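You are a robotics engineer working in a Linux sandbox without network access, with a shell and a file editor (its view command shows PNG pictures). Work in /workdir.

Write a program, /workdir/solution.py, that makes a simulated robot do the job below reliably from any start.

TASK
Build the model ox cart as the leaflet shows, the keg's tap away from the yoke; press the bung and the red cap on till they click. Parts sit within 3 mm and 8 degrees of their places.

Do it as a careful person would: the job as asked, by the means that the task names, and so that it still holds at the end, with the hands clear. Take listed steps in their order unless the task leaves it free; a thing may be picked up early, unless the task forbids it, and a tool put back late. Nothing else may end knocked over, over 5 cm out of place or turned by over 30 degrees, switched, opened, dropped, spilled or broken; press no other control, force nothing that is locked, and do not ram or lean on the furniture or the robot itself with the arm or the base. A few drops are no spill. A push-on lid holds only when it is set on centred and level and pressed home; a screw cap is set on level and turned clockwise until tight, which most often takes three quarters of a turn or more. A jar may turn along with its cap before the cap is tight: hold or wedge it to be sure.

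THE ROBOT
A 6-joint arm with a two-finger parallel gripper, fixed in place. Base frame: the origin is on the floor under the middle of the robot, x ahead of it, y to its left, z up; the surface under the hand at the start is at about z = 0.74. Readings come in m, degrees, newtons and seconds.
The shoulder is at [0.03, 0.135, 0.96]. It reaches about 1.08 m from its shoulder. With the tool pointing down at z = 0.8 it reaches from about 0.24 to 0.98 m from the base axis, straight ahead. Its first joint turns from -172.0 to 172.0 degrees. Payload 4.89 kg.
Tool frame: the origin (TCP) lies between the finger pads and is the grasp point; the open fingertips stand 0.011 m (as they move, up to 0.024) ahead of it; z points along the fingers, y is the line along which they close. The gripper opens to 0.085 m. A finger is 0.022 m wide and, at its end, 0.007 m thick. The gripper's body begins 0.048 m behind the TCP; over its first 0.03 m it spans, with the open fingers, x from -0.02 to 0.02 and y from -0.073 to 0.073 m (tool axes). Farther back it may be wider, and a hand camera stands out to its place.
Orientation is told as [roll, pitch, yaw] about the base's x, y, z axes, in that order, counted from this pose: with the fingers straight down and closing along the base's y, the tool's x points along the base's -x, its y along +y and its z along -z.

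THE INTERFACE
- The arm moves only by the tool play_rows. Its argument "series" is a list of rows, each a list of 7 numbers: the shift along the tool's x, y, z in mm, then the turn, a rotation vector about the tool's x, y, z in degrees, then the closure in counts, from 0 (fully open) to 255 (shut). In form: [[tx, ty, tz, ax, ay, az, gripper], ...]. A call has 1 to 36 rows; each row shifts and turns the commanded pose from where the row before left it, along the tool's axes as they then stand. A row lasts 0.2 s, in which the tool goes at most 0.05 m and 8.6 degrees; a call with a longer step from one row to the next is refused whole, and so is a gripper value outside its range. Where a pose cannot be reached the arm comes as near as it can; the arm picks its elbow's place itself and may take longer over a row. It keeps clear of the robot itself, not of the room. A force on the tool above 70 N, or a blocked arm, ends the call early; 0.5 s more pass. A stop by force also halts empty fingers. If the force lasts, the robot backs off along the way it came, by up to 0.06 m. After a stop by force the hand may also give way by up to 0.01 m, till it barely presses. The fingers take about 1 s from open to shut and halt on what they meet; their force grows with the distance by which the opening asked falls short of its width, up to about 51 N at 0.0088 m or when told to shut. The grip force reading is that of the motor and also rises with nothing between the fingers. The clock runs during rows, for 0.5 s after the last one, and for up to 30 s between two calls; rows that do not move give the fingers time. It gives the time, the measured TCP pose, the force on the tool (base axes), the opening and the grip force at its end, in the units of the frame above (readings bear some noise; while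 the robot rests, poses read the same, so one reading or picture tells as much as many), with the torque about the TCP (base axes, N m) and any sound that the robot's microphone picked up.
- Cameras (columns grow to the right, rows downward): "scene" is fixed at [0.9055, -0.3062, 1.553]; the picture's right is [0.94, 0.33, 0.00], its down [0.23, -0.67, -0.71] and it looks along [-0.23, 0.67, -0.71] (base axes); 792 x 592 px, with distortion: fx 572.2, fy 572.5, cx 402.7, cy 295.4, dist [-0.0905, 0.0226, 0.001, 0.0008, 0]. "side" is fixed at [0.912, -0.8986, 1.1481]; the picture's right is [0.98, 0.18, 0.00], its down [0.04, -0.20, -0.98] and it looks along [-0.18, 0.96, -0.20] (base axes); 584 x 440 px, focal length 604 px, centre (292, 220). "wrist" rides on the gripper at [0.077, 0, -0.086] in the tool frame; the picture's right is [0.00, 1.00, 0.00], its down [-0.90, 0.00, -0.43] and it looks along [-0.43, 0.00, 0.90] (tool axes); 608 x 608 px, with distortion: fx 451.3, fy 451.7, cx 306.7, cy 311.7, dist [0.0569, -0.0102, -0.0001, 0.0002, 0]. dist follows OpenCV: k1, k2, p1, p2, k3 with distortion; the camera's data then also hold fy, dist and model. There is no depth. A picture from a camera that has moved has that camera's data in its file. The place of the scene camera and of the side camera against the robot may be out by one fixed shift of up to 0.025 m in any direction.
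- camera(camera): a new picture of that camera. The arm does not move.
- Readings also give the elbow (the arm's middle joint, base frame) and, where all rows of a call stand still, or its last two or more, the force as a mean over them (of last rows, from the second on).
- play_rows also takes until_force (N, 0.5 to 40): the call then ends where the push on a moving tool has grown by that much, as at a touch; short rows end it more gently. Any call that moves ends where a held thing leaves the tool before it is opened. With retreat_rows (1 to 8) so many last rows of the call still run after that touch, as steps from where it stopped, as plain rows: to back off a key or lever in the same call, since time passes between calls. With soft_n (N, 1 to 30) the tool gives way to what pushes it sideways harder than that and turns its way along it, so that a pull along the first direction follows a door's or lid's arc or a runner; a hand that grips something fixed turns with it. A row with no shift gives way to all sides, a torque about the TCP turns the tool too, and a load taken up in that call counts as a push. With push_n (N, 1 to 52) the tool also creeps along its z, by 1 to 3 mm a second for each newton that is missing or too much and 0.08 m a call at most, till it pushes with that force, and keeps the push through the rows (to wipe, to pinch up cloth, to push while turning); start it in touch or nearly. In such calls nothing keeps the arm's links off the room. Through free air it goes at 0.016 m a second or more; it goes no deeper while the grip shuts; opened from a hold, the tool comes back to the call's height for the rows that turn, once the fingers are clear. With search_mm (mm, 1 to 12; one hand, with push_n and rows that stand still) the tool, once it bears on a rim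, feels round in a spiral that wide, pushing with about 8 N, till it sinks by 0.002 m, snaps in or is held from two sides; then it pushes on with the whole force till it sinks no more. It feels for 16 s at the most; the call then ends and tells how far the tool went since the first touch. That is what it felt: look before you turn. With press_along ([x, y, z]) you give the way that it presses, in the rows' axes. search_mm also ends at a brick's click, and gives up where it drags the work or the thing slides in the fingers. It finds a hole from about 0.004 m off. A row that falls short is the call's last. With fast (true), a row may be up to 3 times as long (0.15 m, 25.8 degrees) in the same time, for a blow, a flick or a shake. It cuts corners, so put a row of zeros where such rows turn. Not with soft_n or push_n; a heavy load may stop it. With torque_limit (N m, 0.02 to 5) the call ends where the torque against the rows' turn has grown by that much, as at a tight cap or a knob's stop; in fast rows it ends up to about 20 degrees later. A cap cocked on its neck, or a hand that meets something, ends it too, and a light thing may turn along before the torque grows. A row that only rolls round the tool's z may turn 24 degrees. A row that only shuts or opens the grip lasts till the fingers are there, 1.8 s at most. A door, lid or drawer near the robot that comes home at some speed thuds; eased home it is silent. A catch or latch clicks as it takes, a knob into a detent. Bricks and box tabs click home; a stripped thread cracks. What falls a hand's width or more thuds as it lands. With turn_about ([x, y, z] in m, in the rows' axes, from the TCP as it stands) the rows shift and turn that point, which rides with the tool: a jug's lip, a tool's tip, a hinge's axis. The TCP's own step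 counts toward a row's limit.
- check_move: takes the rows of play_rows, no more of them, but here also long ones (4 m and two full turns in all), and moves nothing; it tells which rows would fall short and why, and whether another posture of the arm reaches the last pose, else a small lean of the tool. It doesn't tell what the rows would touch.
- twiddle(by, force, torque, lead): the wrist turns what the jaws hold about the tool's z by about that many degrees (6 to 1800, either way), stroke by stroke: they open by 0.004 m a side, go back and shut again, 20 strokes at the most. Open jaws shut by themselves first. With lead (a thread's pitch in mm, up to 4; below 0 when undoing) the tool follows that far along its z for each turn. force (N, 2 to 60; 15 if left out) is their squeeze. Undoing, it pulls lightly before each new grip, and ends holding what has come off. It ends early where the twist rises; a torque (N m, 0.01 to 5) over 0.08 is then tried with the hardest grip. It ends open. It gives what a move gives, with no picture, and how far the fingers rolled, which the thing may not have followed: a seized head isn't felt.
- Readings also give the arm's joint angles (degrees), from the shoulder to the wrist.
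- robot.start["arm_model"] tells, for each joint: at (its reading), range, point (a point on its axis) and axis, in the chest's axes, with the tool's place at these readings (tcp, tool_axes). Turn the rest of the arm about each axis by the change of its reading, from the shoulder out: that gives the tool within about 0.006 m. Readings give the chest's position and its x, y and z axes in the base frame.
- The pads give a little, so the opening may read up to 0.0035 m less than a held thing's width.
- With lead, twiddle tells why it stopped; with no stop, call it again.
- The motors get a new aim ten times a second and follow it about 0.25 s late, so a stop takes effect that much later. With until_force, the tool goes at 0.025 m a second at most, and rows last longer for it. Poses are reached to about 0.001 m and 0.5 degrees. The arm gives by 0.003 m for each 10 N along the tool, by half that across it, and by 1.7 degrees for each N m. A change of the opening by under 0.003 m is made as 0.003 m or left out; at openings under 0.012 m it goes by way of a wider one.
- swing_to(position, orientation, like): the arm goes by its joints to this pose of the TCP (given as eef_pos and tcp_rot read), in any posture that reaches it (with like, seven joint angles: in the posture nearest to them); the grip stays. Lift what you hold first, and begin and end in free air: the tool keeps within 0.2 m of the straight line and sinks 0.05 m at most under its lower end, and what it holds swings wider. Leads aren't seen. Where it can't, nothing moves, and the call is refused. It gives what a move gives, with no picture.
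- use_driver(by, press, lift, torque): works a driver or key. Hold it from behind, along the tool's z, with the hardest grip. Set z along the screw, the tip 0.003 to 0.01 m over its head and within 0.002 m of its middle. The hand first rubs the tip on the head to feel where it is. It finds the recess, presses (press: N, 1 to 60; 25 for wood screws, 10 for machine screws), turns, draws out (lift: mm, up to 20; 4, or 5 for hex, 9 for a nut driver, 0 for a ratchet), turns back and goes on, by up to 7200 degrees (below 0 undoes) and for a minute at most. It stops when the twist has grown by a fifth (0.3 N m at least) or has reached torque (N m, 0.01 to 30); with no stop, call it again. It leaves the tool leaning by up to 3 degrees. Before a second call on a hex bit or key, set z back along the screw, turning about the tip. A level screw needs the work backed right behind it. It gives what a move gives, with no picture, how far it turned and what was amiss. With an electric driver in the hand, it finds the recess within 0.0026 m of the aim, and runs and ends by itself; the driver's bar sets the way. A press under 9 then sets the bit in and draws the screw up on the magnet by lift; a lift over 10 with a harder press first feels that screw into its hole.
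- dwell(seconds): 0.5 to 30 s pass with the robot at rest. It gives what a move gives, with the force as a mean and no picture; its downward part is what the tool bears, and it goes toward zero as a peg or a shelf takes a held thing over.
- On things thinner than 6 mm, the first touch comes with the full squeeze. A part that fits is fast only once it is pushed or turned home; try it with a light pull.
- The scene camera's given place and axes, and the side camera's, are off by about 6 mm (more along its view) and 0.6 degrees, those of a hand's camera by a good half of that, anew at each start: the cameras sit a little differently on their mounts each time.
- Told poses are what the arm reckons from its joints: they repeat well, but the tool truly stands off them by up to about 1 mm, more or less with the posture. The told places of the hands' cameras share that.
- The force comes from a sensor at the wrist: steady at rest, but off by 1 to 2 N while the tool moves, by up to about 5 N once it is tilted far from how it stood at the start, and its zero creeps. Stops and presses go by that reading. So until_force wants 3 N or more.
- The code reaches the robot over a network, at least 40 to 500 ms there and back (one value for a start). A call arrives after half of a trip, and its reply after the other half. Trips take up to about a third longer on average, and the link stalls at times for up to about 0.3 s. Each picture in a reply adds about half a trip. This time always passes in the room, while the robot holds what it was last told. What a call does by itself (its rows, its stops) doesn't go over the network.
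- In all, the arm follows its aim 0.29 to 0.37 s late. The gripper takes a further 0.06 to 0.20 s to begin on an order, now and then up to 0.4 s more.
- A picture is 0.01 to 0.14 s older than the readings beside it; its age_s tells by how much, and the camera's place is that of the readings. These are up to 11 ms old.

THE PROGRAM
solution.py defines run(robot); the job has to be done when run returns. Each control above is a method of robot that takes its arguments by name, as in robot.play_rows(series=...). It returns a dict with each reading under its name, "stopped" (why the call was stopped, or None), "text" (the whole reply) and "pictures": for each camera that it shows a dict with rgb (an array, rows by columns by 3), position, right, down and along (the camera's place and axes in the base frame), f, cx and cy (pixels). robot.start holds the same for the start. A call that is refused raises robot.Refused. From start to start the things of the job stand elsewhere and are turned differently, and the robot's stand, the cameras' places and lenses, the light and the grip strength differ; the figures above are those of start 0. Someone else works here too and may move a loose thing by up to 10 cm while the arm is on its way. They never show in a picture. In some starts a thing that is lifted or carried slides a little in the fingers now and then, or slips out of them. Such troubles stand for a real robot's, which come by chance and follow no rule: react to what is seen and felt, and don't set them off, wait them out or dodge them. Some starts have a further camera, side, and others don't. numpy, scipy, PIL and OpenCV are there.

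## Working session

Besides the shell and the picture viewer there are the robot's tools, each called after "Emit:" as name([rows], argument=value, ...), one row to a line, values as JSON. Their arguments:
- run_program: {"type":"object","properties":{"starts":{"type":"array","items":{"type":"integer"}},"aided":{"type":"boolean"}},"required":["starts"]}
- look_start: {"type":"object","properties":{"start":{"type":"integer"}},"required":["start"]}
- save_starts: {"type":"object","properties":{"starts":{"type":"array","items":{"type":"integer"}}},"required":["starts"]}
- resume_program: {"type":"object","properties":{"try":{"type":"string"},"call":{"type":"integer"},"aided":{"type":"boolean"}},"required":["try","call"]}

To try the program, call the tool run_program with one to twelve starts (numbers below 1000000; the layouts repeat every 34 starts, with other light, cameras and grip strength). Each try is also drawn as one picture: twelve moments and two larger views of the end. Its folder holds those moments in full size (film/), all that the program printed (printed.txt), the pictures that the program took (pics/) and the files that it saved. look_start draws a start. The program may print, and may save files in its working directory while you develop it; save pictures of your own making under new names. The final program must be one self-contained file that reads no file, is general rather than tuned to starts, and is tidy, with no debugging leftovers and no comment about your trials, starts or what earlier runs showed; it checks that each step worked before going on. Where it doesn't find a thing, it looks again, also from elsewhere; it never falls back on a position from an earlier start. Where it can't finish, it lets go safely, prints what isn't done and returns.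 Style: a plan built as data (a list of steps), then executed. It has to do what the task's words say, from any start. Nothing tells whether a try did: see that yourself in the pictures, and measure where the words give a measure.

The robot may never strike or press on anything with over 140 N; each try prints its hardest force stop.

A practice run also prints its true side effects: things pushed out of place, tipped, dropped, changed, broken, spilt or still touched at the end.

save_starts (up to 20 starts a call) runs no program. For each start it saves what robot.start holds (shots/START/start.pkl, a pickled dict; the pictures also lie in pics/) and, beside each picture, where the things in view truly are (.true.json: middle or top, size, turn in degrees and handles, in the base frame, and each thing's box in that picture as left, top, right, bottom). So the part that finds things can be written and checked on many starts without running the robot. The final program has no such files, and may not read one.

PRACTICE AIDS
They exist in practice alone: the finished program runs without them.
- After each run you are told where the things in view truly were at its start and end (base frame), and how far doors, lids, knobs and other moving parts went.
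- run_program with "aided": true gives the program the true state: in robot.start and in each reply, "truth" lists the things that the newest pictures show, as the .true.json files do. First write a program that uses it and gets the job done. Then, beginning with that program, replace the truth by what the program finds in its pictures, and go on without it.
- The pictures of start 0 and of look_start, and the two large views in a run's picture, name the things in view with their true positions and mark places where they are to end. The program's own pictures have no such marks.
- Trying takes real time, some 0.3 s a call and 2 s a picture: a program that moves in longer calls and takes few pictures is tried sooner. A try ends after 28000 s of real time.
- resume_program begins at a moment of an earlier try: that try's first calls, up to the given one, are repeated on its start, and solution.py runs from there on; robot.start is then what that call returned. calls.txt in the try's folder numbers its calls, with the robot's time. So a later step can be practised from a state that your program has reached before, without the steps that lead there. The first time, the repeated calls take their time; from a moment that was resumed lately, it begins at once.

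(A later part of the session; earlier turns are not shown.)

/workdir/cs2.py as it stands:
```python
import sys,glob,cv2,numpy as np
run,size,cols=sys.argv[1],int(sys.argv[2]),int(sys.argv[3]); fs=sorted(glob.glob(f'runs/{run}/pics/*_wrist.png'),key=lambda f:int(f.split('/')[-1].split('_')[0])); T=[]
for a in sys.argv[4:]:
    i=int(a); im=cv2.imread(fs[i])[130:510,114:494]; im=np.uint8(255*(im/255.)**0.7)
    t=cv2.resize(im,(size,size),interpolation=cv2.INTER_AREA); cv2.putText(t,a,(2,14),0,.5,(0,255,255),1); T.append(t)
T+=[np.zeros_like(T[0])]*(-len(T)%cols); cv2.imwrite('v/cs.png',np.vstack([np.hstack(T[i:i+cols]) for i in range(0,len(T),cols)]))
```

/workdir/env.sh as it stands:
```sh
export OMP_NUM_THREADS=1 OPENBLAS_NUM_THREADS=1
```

```bash
cd /workdir && . ./env.sh && cat > e46.txt <<'EOF'
1040 558 396 -53 477 390 459 376 584 472 604 487 499 406 536 355 602 406 459 457 563 456 524 507 513 454 547 409 523 442 639 288 531 432 -53 -53
1041 663 481 -43 584 463 567 444 676 561 693 578 555 525 649 438 658 542 602 482 612 585 705 498 610 531 651 493 622 519 763 389 631 511 -43 -43
1042 447 435 -46 367 420 350 404 464 514 482 531 430 393 386 439 489 450 342 485 445 496 400 542 436 447 396 488 409 476 541 338 417 468 -46 -46
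1043 633 453 -45 553 437 665 549 648 532 537 420 527 501 617 410 630 514 572 455 585 559 675 468 581 505 621 465 593 494 728 359 601 485 -45 -45
1044 668 431 -50 587 421 709 525 690 508 569 405 566 488 629 540 712 442 607 439 649 390 670 492 658 444 621 487 632 474 755 327 639 465 -50 -50
1045 577 522 -48 497 511 480 495 597 600 616 617 559 481 516 528 620 535 474 576 578 583 535 630 528 576 566 534 539 565 667 422 547 556 -48 -48
1046 477 457 -52 396 450 377 435 502 534 377 435 456 416 378 517 482 518 418 467 521 467 442 567 466 471 431 514 442 501 562 351 449 492 -52 129
1047 528 417 17 505 340 513 317 465 468 458 492 437 346 497 364 558 384 412 424 473 443 534 462 512 412 459 396 475 400 656 458 486 404 17 17
1048 488 372 -48 408 361 526 467 508 451 391 345 427 379 471 331 446 481 385 425 489 433 531 386 440 426 477 385 450 415 578 273 458 406 -48 -48
1049 562 378 -45 482 362 466 346 578 458 595 475 456 427 547 335 605 394 501 381 515 485 560 439 550 391 511 430 523 419 658 283 531 410 -45 -45
EOF
python fs.py e46.txt && python fc.py 046 e46.txt; n=$(ls runs/046_start1046/pics/*_wrist.png | wc -l); python cs2.py 046_start1046 330 4 $((n-4)) $((n-3)) $((n-2)) $((n-1)); python - <<'EOF'
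import cv2,numpy as np
a=cv2.imread('v/caps.png'); b=cv2.imread('v/cs.png'); b=cv2.resize(b,(1000,250)); cv2.imwrite('v/a.png',np.vstack([cv2.resize(a,(1000,400)),b]))
EOF
```

```text
1040 wheel 1.3 pin 1.5 stake 1.3 saddle 0.6 keg 1.2 yoke 1.0 bung 0.8 | worst with the rounded frame pose 1.9 | keg yaw +0 yoke yaw +0
1041 wheel 1.3 pin 0.9 stake 0.8 saddle 0.5 keg 0.8 yoke 0.9 bung 0.9 | worst with the rounded frame pose 1.1 | keg yaw +0 yoke yaw +0
1042 wheel 1.5 pin 0.4 stake 1.0 saddle 0.8 keg 1.5 yoke 0.6 bung 1.3 | worst with the rounded frame pose 1.5 | keg yaw +0 yoke yaw +0
1043 wheel 1.2 pin 1.1 stake 0.9 saddle 0.4 keg 1.0 yoke 1.8 bung 0.2 | worst with the rounded frame pose 2.0 | keg yaw +0 yoke yaw +0
1044 wheel 1.5 pin 0.9 stake 0.9 saddle 1.0 keg 0.7 yoke 0.7 bung 0.1 | worst with the rounded frame pose 1.9 | keg yaw +0 yoke yaw +0
1045 wheel 1.0 pin 1.4 stake 0.8 saddle 0.8 keg 0.5 yoke 1.0 bung 0.4 | worst with the rounded frame pose 1.7 | keg yaw +0 yoke yaw +0
1046 wheel 1.3 pin 0.3 stake 1.1 saddle 1.1 keg 0.4 yoke 1.0 bung 0.2 | worst with the rounded frame pose 1.9 | keg yaw +0 yoke yaw +1
1047 wheel 1.1 pin 0.7 stake 1.1 saddle 0.6 keg 1.1 yoke 1.5 bung 0.7 | worst with the rounded frame pose 2.1 | keg yaw +0 yoke yaw +0
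1048 wheel 1.1 pin 1.2 stake 1.1 saddle 0.9 keg 0.3 yoke 1.5 bung 0.2 | worst with the rounded frame pose 1.8 | keg yaw +0 yoke yaw +0
1049 wheel 1.8 pin 0.7 stake 1.2 saddle 0.7 keg 0.9 yoke 0.7 bung 0.5 | worst with the rounded frame pose 1.5 | keg yaw +0 yoke yaw +0
1040 5 cap off [0.  0.  1.2] tilt 0.2 agree 0.76 | wheel 0.2 pin 4.1 keg 0.6 stake 0.4 yoke 0.1 bung 0.7
1041 5 cap off [-0.3  0.1  1.3] tilt 2.2 agree 0.67 | wheel 0.5 pin 3.4 keg 1.2 stake 0.7 yoke 0.7 bung 0.3
1042 5 cap off [0.  0.1 1.2] tilt 0.9 agree 0.71 | wheel 0.1 pin 3.6 keg 1.3 stake 0.3 yoke 0.1 bung 0.1
1043 5 cap off [0.1 0.  1.3] tilt 0.2 agree 0.69 | wheel 0.1 pin 3.5 keg 0.3 stake 0.3 yoke 0.4 bung 1.0
1044 5 cap off [-0.1  0.1  1.2] tilt 0.8 agree 0.69 | wheel 0.4 pin 5.5 keg 0.7 stake 0.4 yoke 0.2 bung 0.4
1045 5 cap off [0.1 0.1 1. ] tilt 0.4 agree 0.73 | wheel 0.2 pin 4.4 keg 0.8 stake 0.4 yoke 0.2 bung 0.6
1046 5 cap off [0.  0.  1.1] tilt 1.2 agree 0.74 | wheel 0.3 pin 3.1 keg 0.5 stake 0.3 yoke 0.3 bung 0.9
1047 5 cap off [0.  0.  1.1] tilt 0.5 agree 0.76 | wheel 0.3 pin 5.0 keg 0.3 stake 0.4 yoke 0.2 bung 0.0
1048 5 cap off [-0.  0.  1.] tilt 0.7 agree 0.76 | wheel 0.4 pin 4.9 keg 1.1 stake 0.2 yoke 0.2 bung 0.6
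1049 5 cap off [ 0.  -0.1  0.9] tilt 0.7 agree 0.68 | wheel 0.2 pin 3.6 keg 1.6 stake 0.3 yoke 0.3 bung 1.2
```

View /workdir/v/a.png

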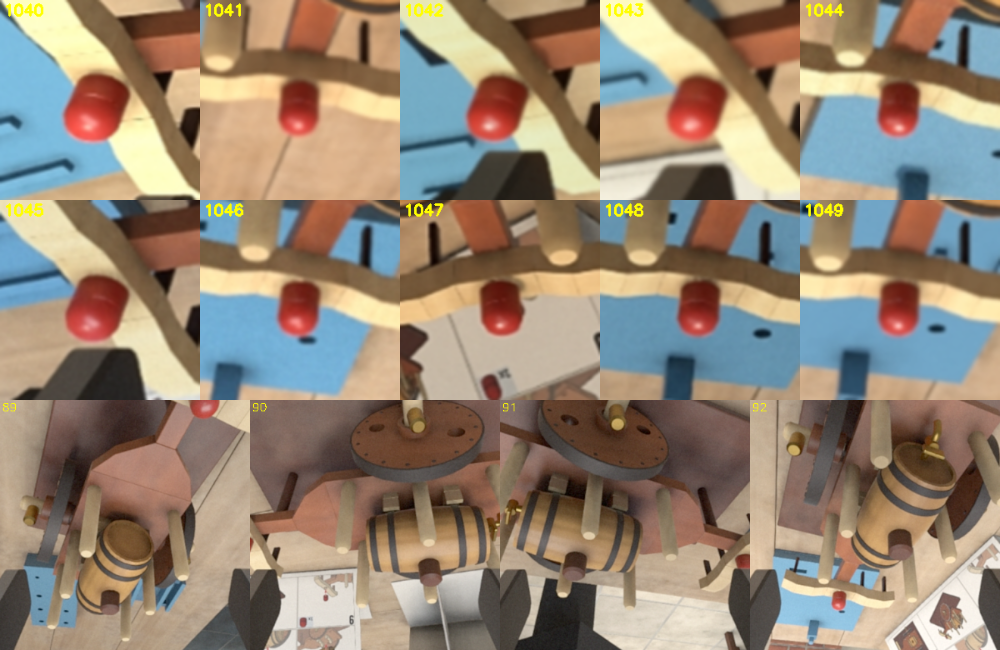

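```bash
cd /workdir && cmp solution.py final_v3.py && echo same && . ./env.sh; python lint.py; wc -l solution.py; ls runs | tail -3; ls runs/046*/ | head -30; cat cs.py
```

```text
same
unused globals ['run']
unused defs ['run', 'draw', 'press', 'check']
unused attrs set()
unused local survey {'number', 'step'}
unused local fit {'number'}
unused local draw {'number'}
unused local press {'step'}
unused local check {'number', 'step'}
2386 solution.py
046_start1047
046_start1048
046_start1049
runs/046_start1040/:
calls.txt
film
film.png
pics
printed.txt
solution.py

runs/046_start1041/:
calls.txt
film
film.png
pics
printed.txt
solution.py

runs/046_start1042/:
calls.txt
film
film.png
pics
printed.txt
solution.py

runs/046_start1043/:
calls.txt
film
film.png
pics
printed.txt
import sys,glob,cv2,numpy as np
rows=[]; import os; R=os.environ.get("R","035")
for a in sys.argv[1:]:
    s,lo,hi=map(int,a.split(':')); fs=sorted(glob.glob(f'runs/{R}_start{s}/pics/*_wrist.png'))[lo:hi]; T=[]
    for i,f in enumerate(fs):
        t=cv2.resize(cv2.imread(f)[60:520,74:534],(150,150),interpolation=cv2.INTER_AREA); cv2.putText(t,f'{s}:{lo+i}',(2,12),0,.4,(0,255,255),1); T.append(t)
    T+=[np.zeros_like(T[0])]*(-len(T)%10); rows+=[np.hstack(T[i:i+10]) for i in range(0,len(T),10)]
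cv2.imwrite('v/cs.png',np.vstack(rows))
```

```bash
cd /workdir && for d in runs/046*/*/; do echo "== $d"; cat $d/printed.txt 2>/dev/null | head -20; done 2>/dev/null | head -120; ls -d runs/046*
```

```text
== runs/046_start1040/film/
== runs/046_start1040/pics/
== runs/046_start1041/film/
== runs/046_start1041/pics/
== runs/046_start1042/film/
== runs/046_start1042/pics/
== runs/046_start1043/film/
== runs/046_start1043/pics/
== runs/046_start1044/film/
== runs/046_start1044/pics/
== runs/046_start1045/film/
== runs/046_start1045/pics/
== runs/046_start1046/film/
== runs/046_start1046/pics/
== runs/046_start1047/film/
== runs/046_start1047/pics/
== runs/046_start1048/film/
== runs/046_start1048/pics/
== runs/046_start1049/film/
== runs/046_start1049/pics/
runs/046_start1040
runs/046_start1041
runs/046_start1042
runs/046_start1043
runs/046_start1044
runs/046_start1045
runs/046_start1046
runs/046_start1047
runs/046_start1048
runs/046_start1049
```

```bash
cd /workdir && for s in 1040 1041 1042 1043 1044 1045 1046 1047 1048 1049; do echo "== $s"; cat runs/046_start$s/printed.txt; cmp runs/046_start$s/solution.py solution.py; done; ls runs/046_start1048/pics/*_wrist.png | wc -l; grep -n -i -E "stop|left|thud|slip|fell" runs/046_start1048/calls.txt | head -40; head -5 runs/046_start1048/calls.txt
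```

```text
== 1040
The ox cart is built.
== 1041
The ox cart is built.
== 1042
fit stake: the stake does not go in
The ox cart is built.
== 1043
fit saddle: the saddle has slid too far in the fingers
The ox cart is built.
== 1044
fit pin: the pin did not come along
The ox cart is built.
== 1045
The ox cart is built.
== 1046
The ox cart is built.
== 1047
fit bung: the bung is not where it was
The ox cart is built.
== 1048
fit pin: the arm was stopped on its way
fit bung: the arm was stopped on its way
The ox cart is built.
== 1049
The ox cart is built.
181
1 3.9 s play_rows
2 4.8 s play_rows
3 4.9 s camera
4 7.6 s play_rows
5 7.7 s camera
```

```bash
cd /workdir && . ./env.sh; R=046 python cs.py 1048:0:100
```

```text
(no output)
```

View /workdir/v/cs.png

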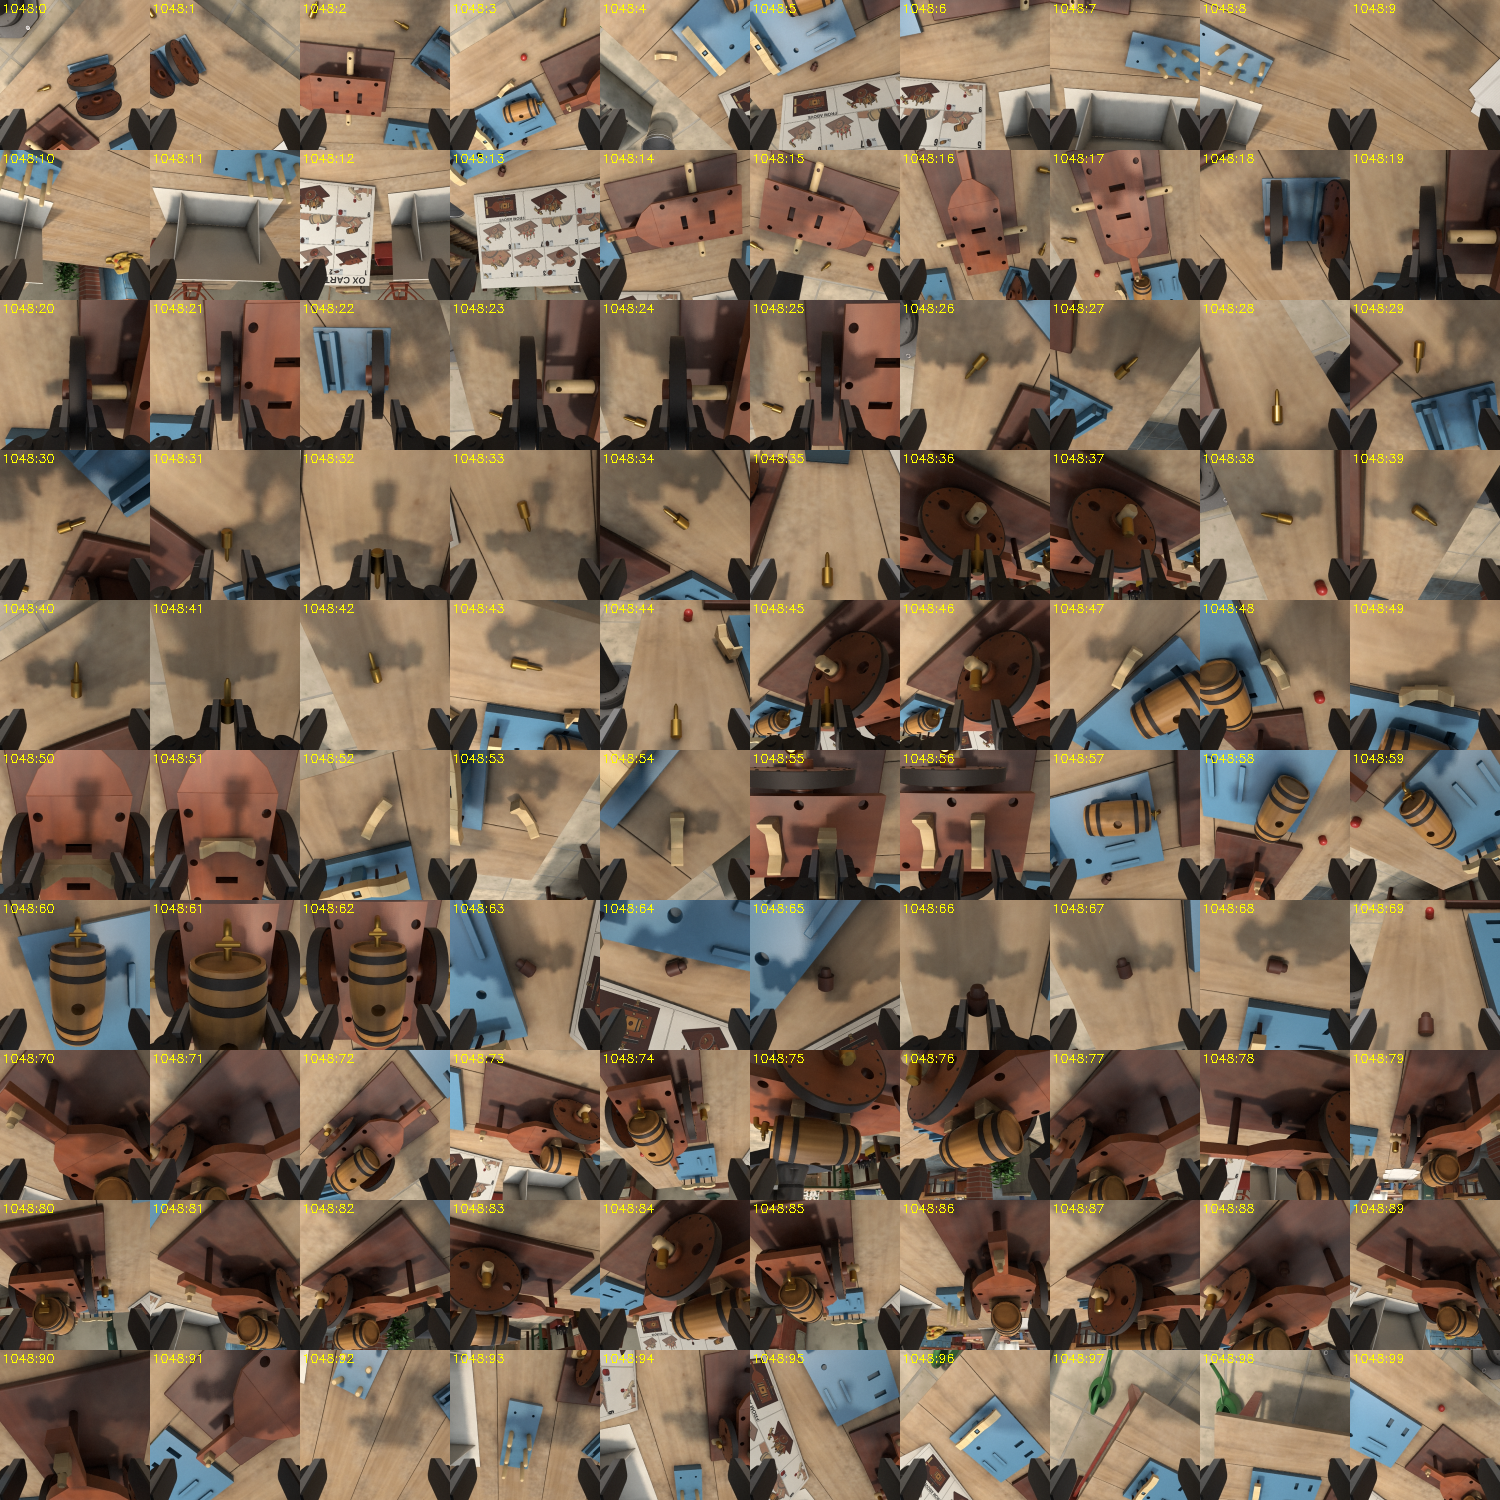

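```bash
cd /workdir && . ./env.sh; R=046 python cs.py 1048:100:181; python fs.py e46.txt 2>&1 | tail -14
```

```text
1040 wheel 1.3 pin 1.5 stake 1.3 saddle 0.6 keg 1.2 yoke 1.0 bung 0.8 | worst with the rounded frame pose 1.9 | keg yaw +0 yoke yaw +0
1041 wheel 1.3 pin 0.9 stake 0.8 saddle 0.5 keg 0.8 yoke 0.9 bung 0.9 | worst with the rounded frame pose 1.1 | keg yaw +0 yoke yaw +0
1042 wheel 1.5 pin 0.4 stake 1.0 saddle 0.8 keg 1.5 yoke 0.6 bung 1.3 | worst with the rounded frame pose 1.5 | keg yaw +0 yoke yaw +0
1043 wheel 1.2 pin 1.1 stake 0.9 saddle 0.4 keg 1.0 yoke 1.8 bung 0.2 | worst with the rounded frame pose 2.0 | keg yaw +0 yoke yaw +0
1044 wheel 1.5 pin 0.9 stake 0.9 saddle 1.0 keg 0.7 yoke 0.7 bung 0.1 | worst with the rounded frame pose 1.9 | keg yaw +0 yoke yaw +0
1045 wheel 1.0 pin 1.4 stake 0.8 saddle 0.8 keg 0.5 yoke 1.0 bung 0.4 | worst with the rounded frame pose 1.7 | keg yaw +0 yoke yaw +0
1046 wheel 1.3 pin 0.3 stake 1.1 saddle 1.1 keg 0.4 yoke 1.0 bung 0.2 | worst with the rounded frame pose 1.9 | keg yaw +0 yoke yaw +1
1047 wheel 1.1 pin 0.7 stake 1.1 saddle 0.6 keg 1.1 yoke 1.5 bung 0.7 | worst with the rounded frame pose 2.1 | keg yaw +0 yoke yaw +0
1048 wheel 1.1 pin 1.2 stake 1.1 saddle 0.9 keg 0.3 yoke 1.5 bung 0.2 | worst with the rounded frame pose 1.8 | keg yaw +0 yoke yaw +0
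1049 wheel 1.8 pin 0.7 stake 1.2 saddle 0.7 keg 0.9 yoke 0.7 bung 0.5 | worst with the rounded frame pose 1.5 | keg yaw +0 yoke yaw +0
```

View /workdir/v/cs.png

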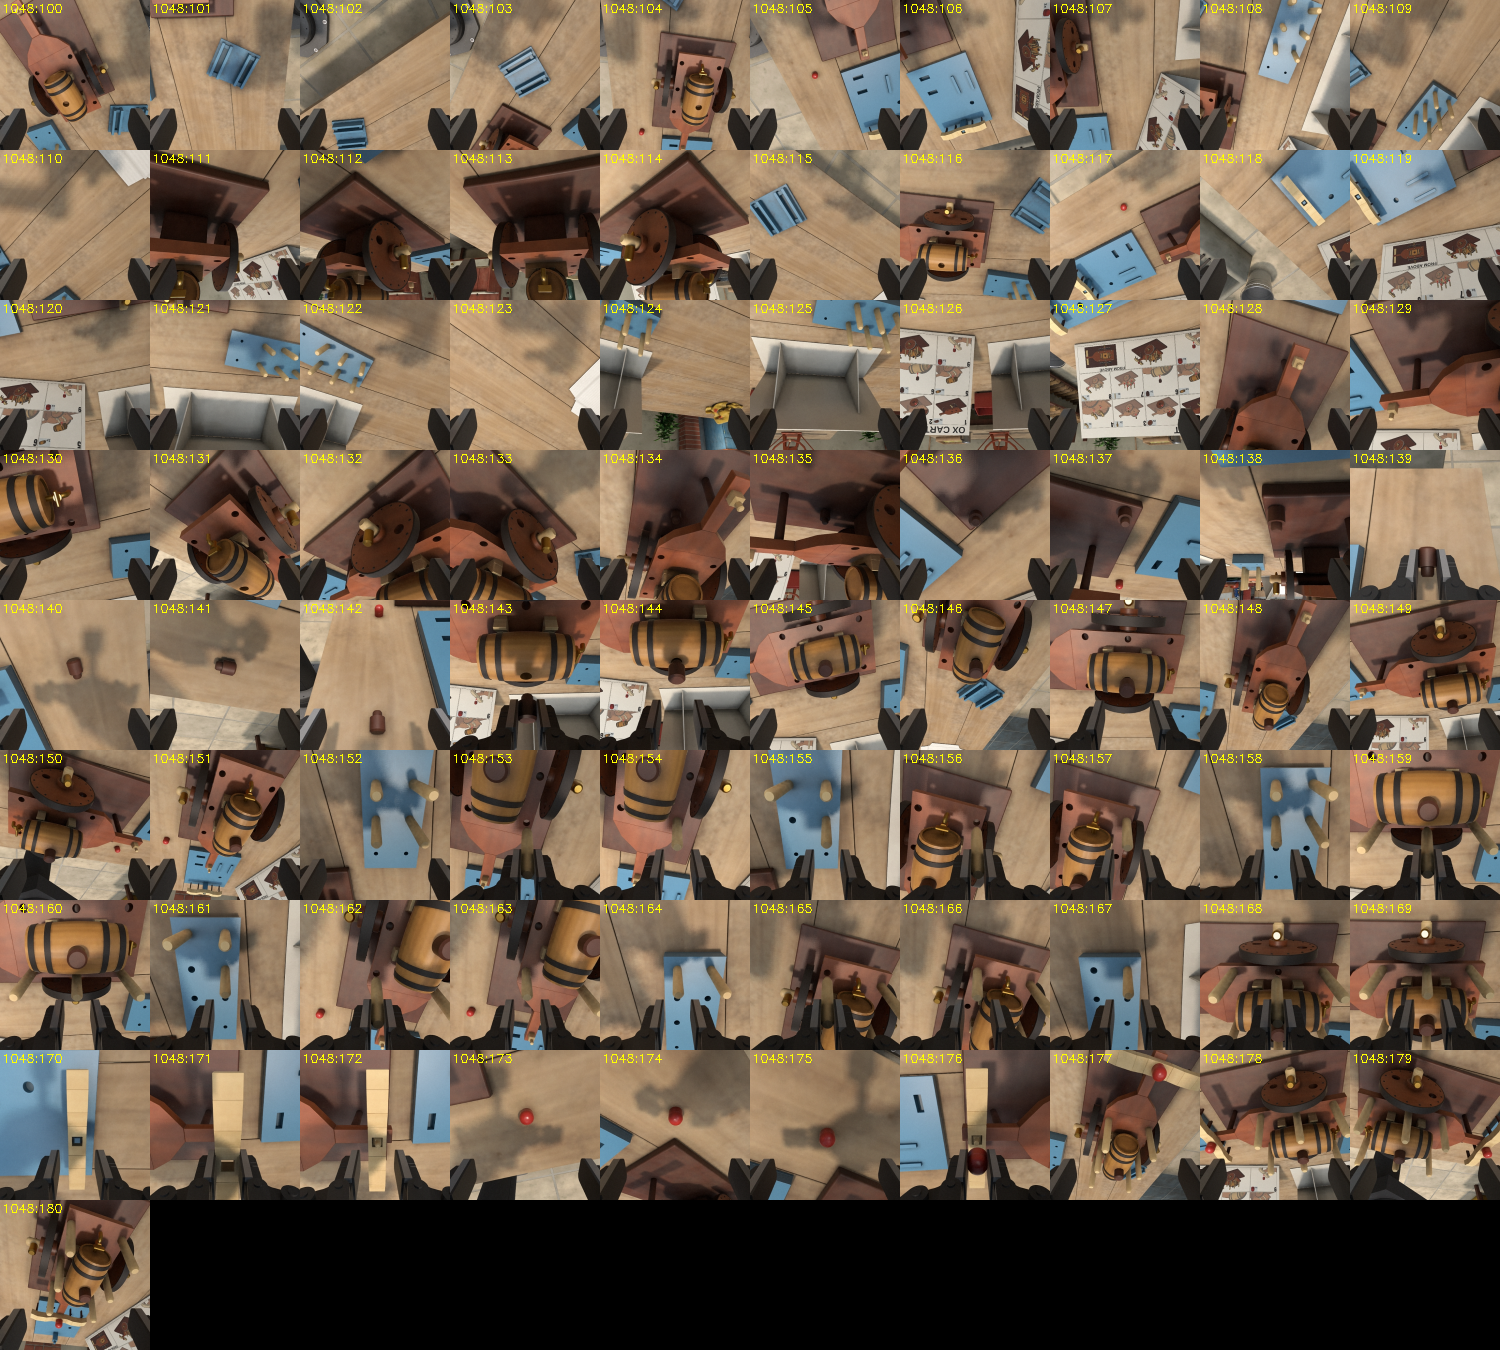

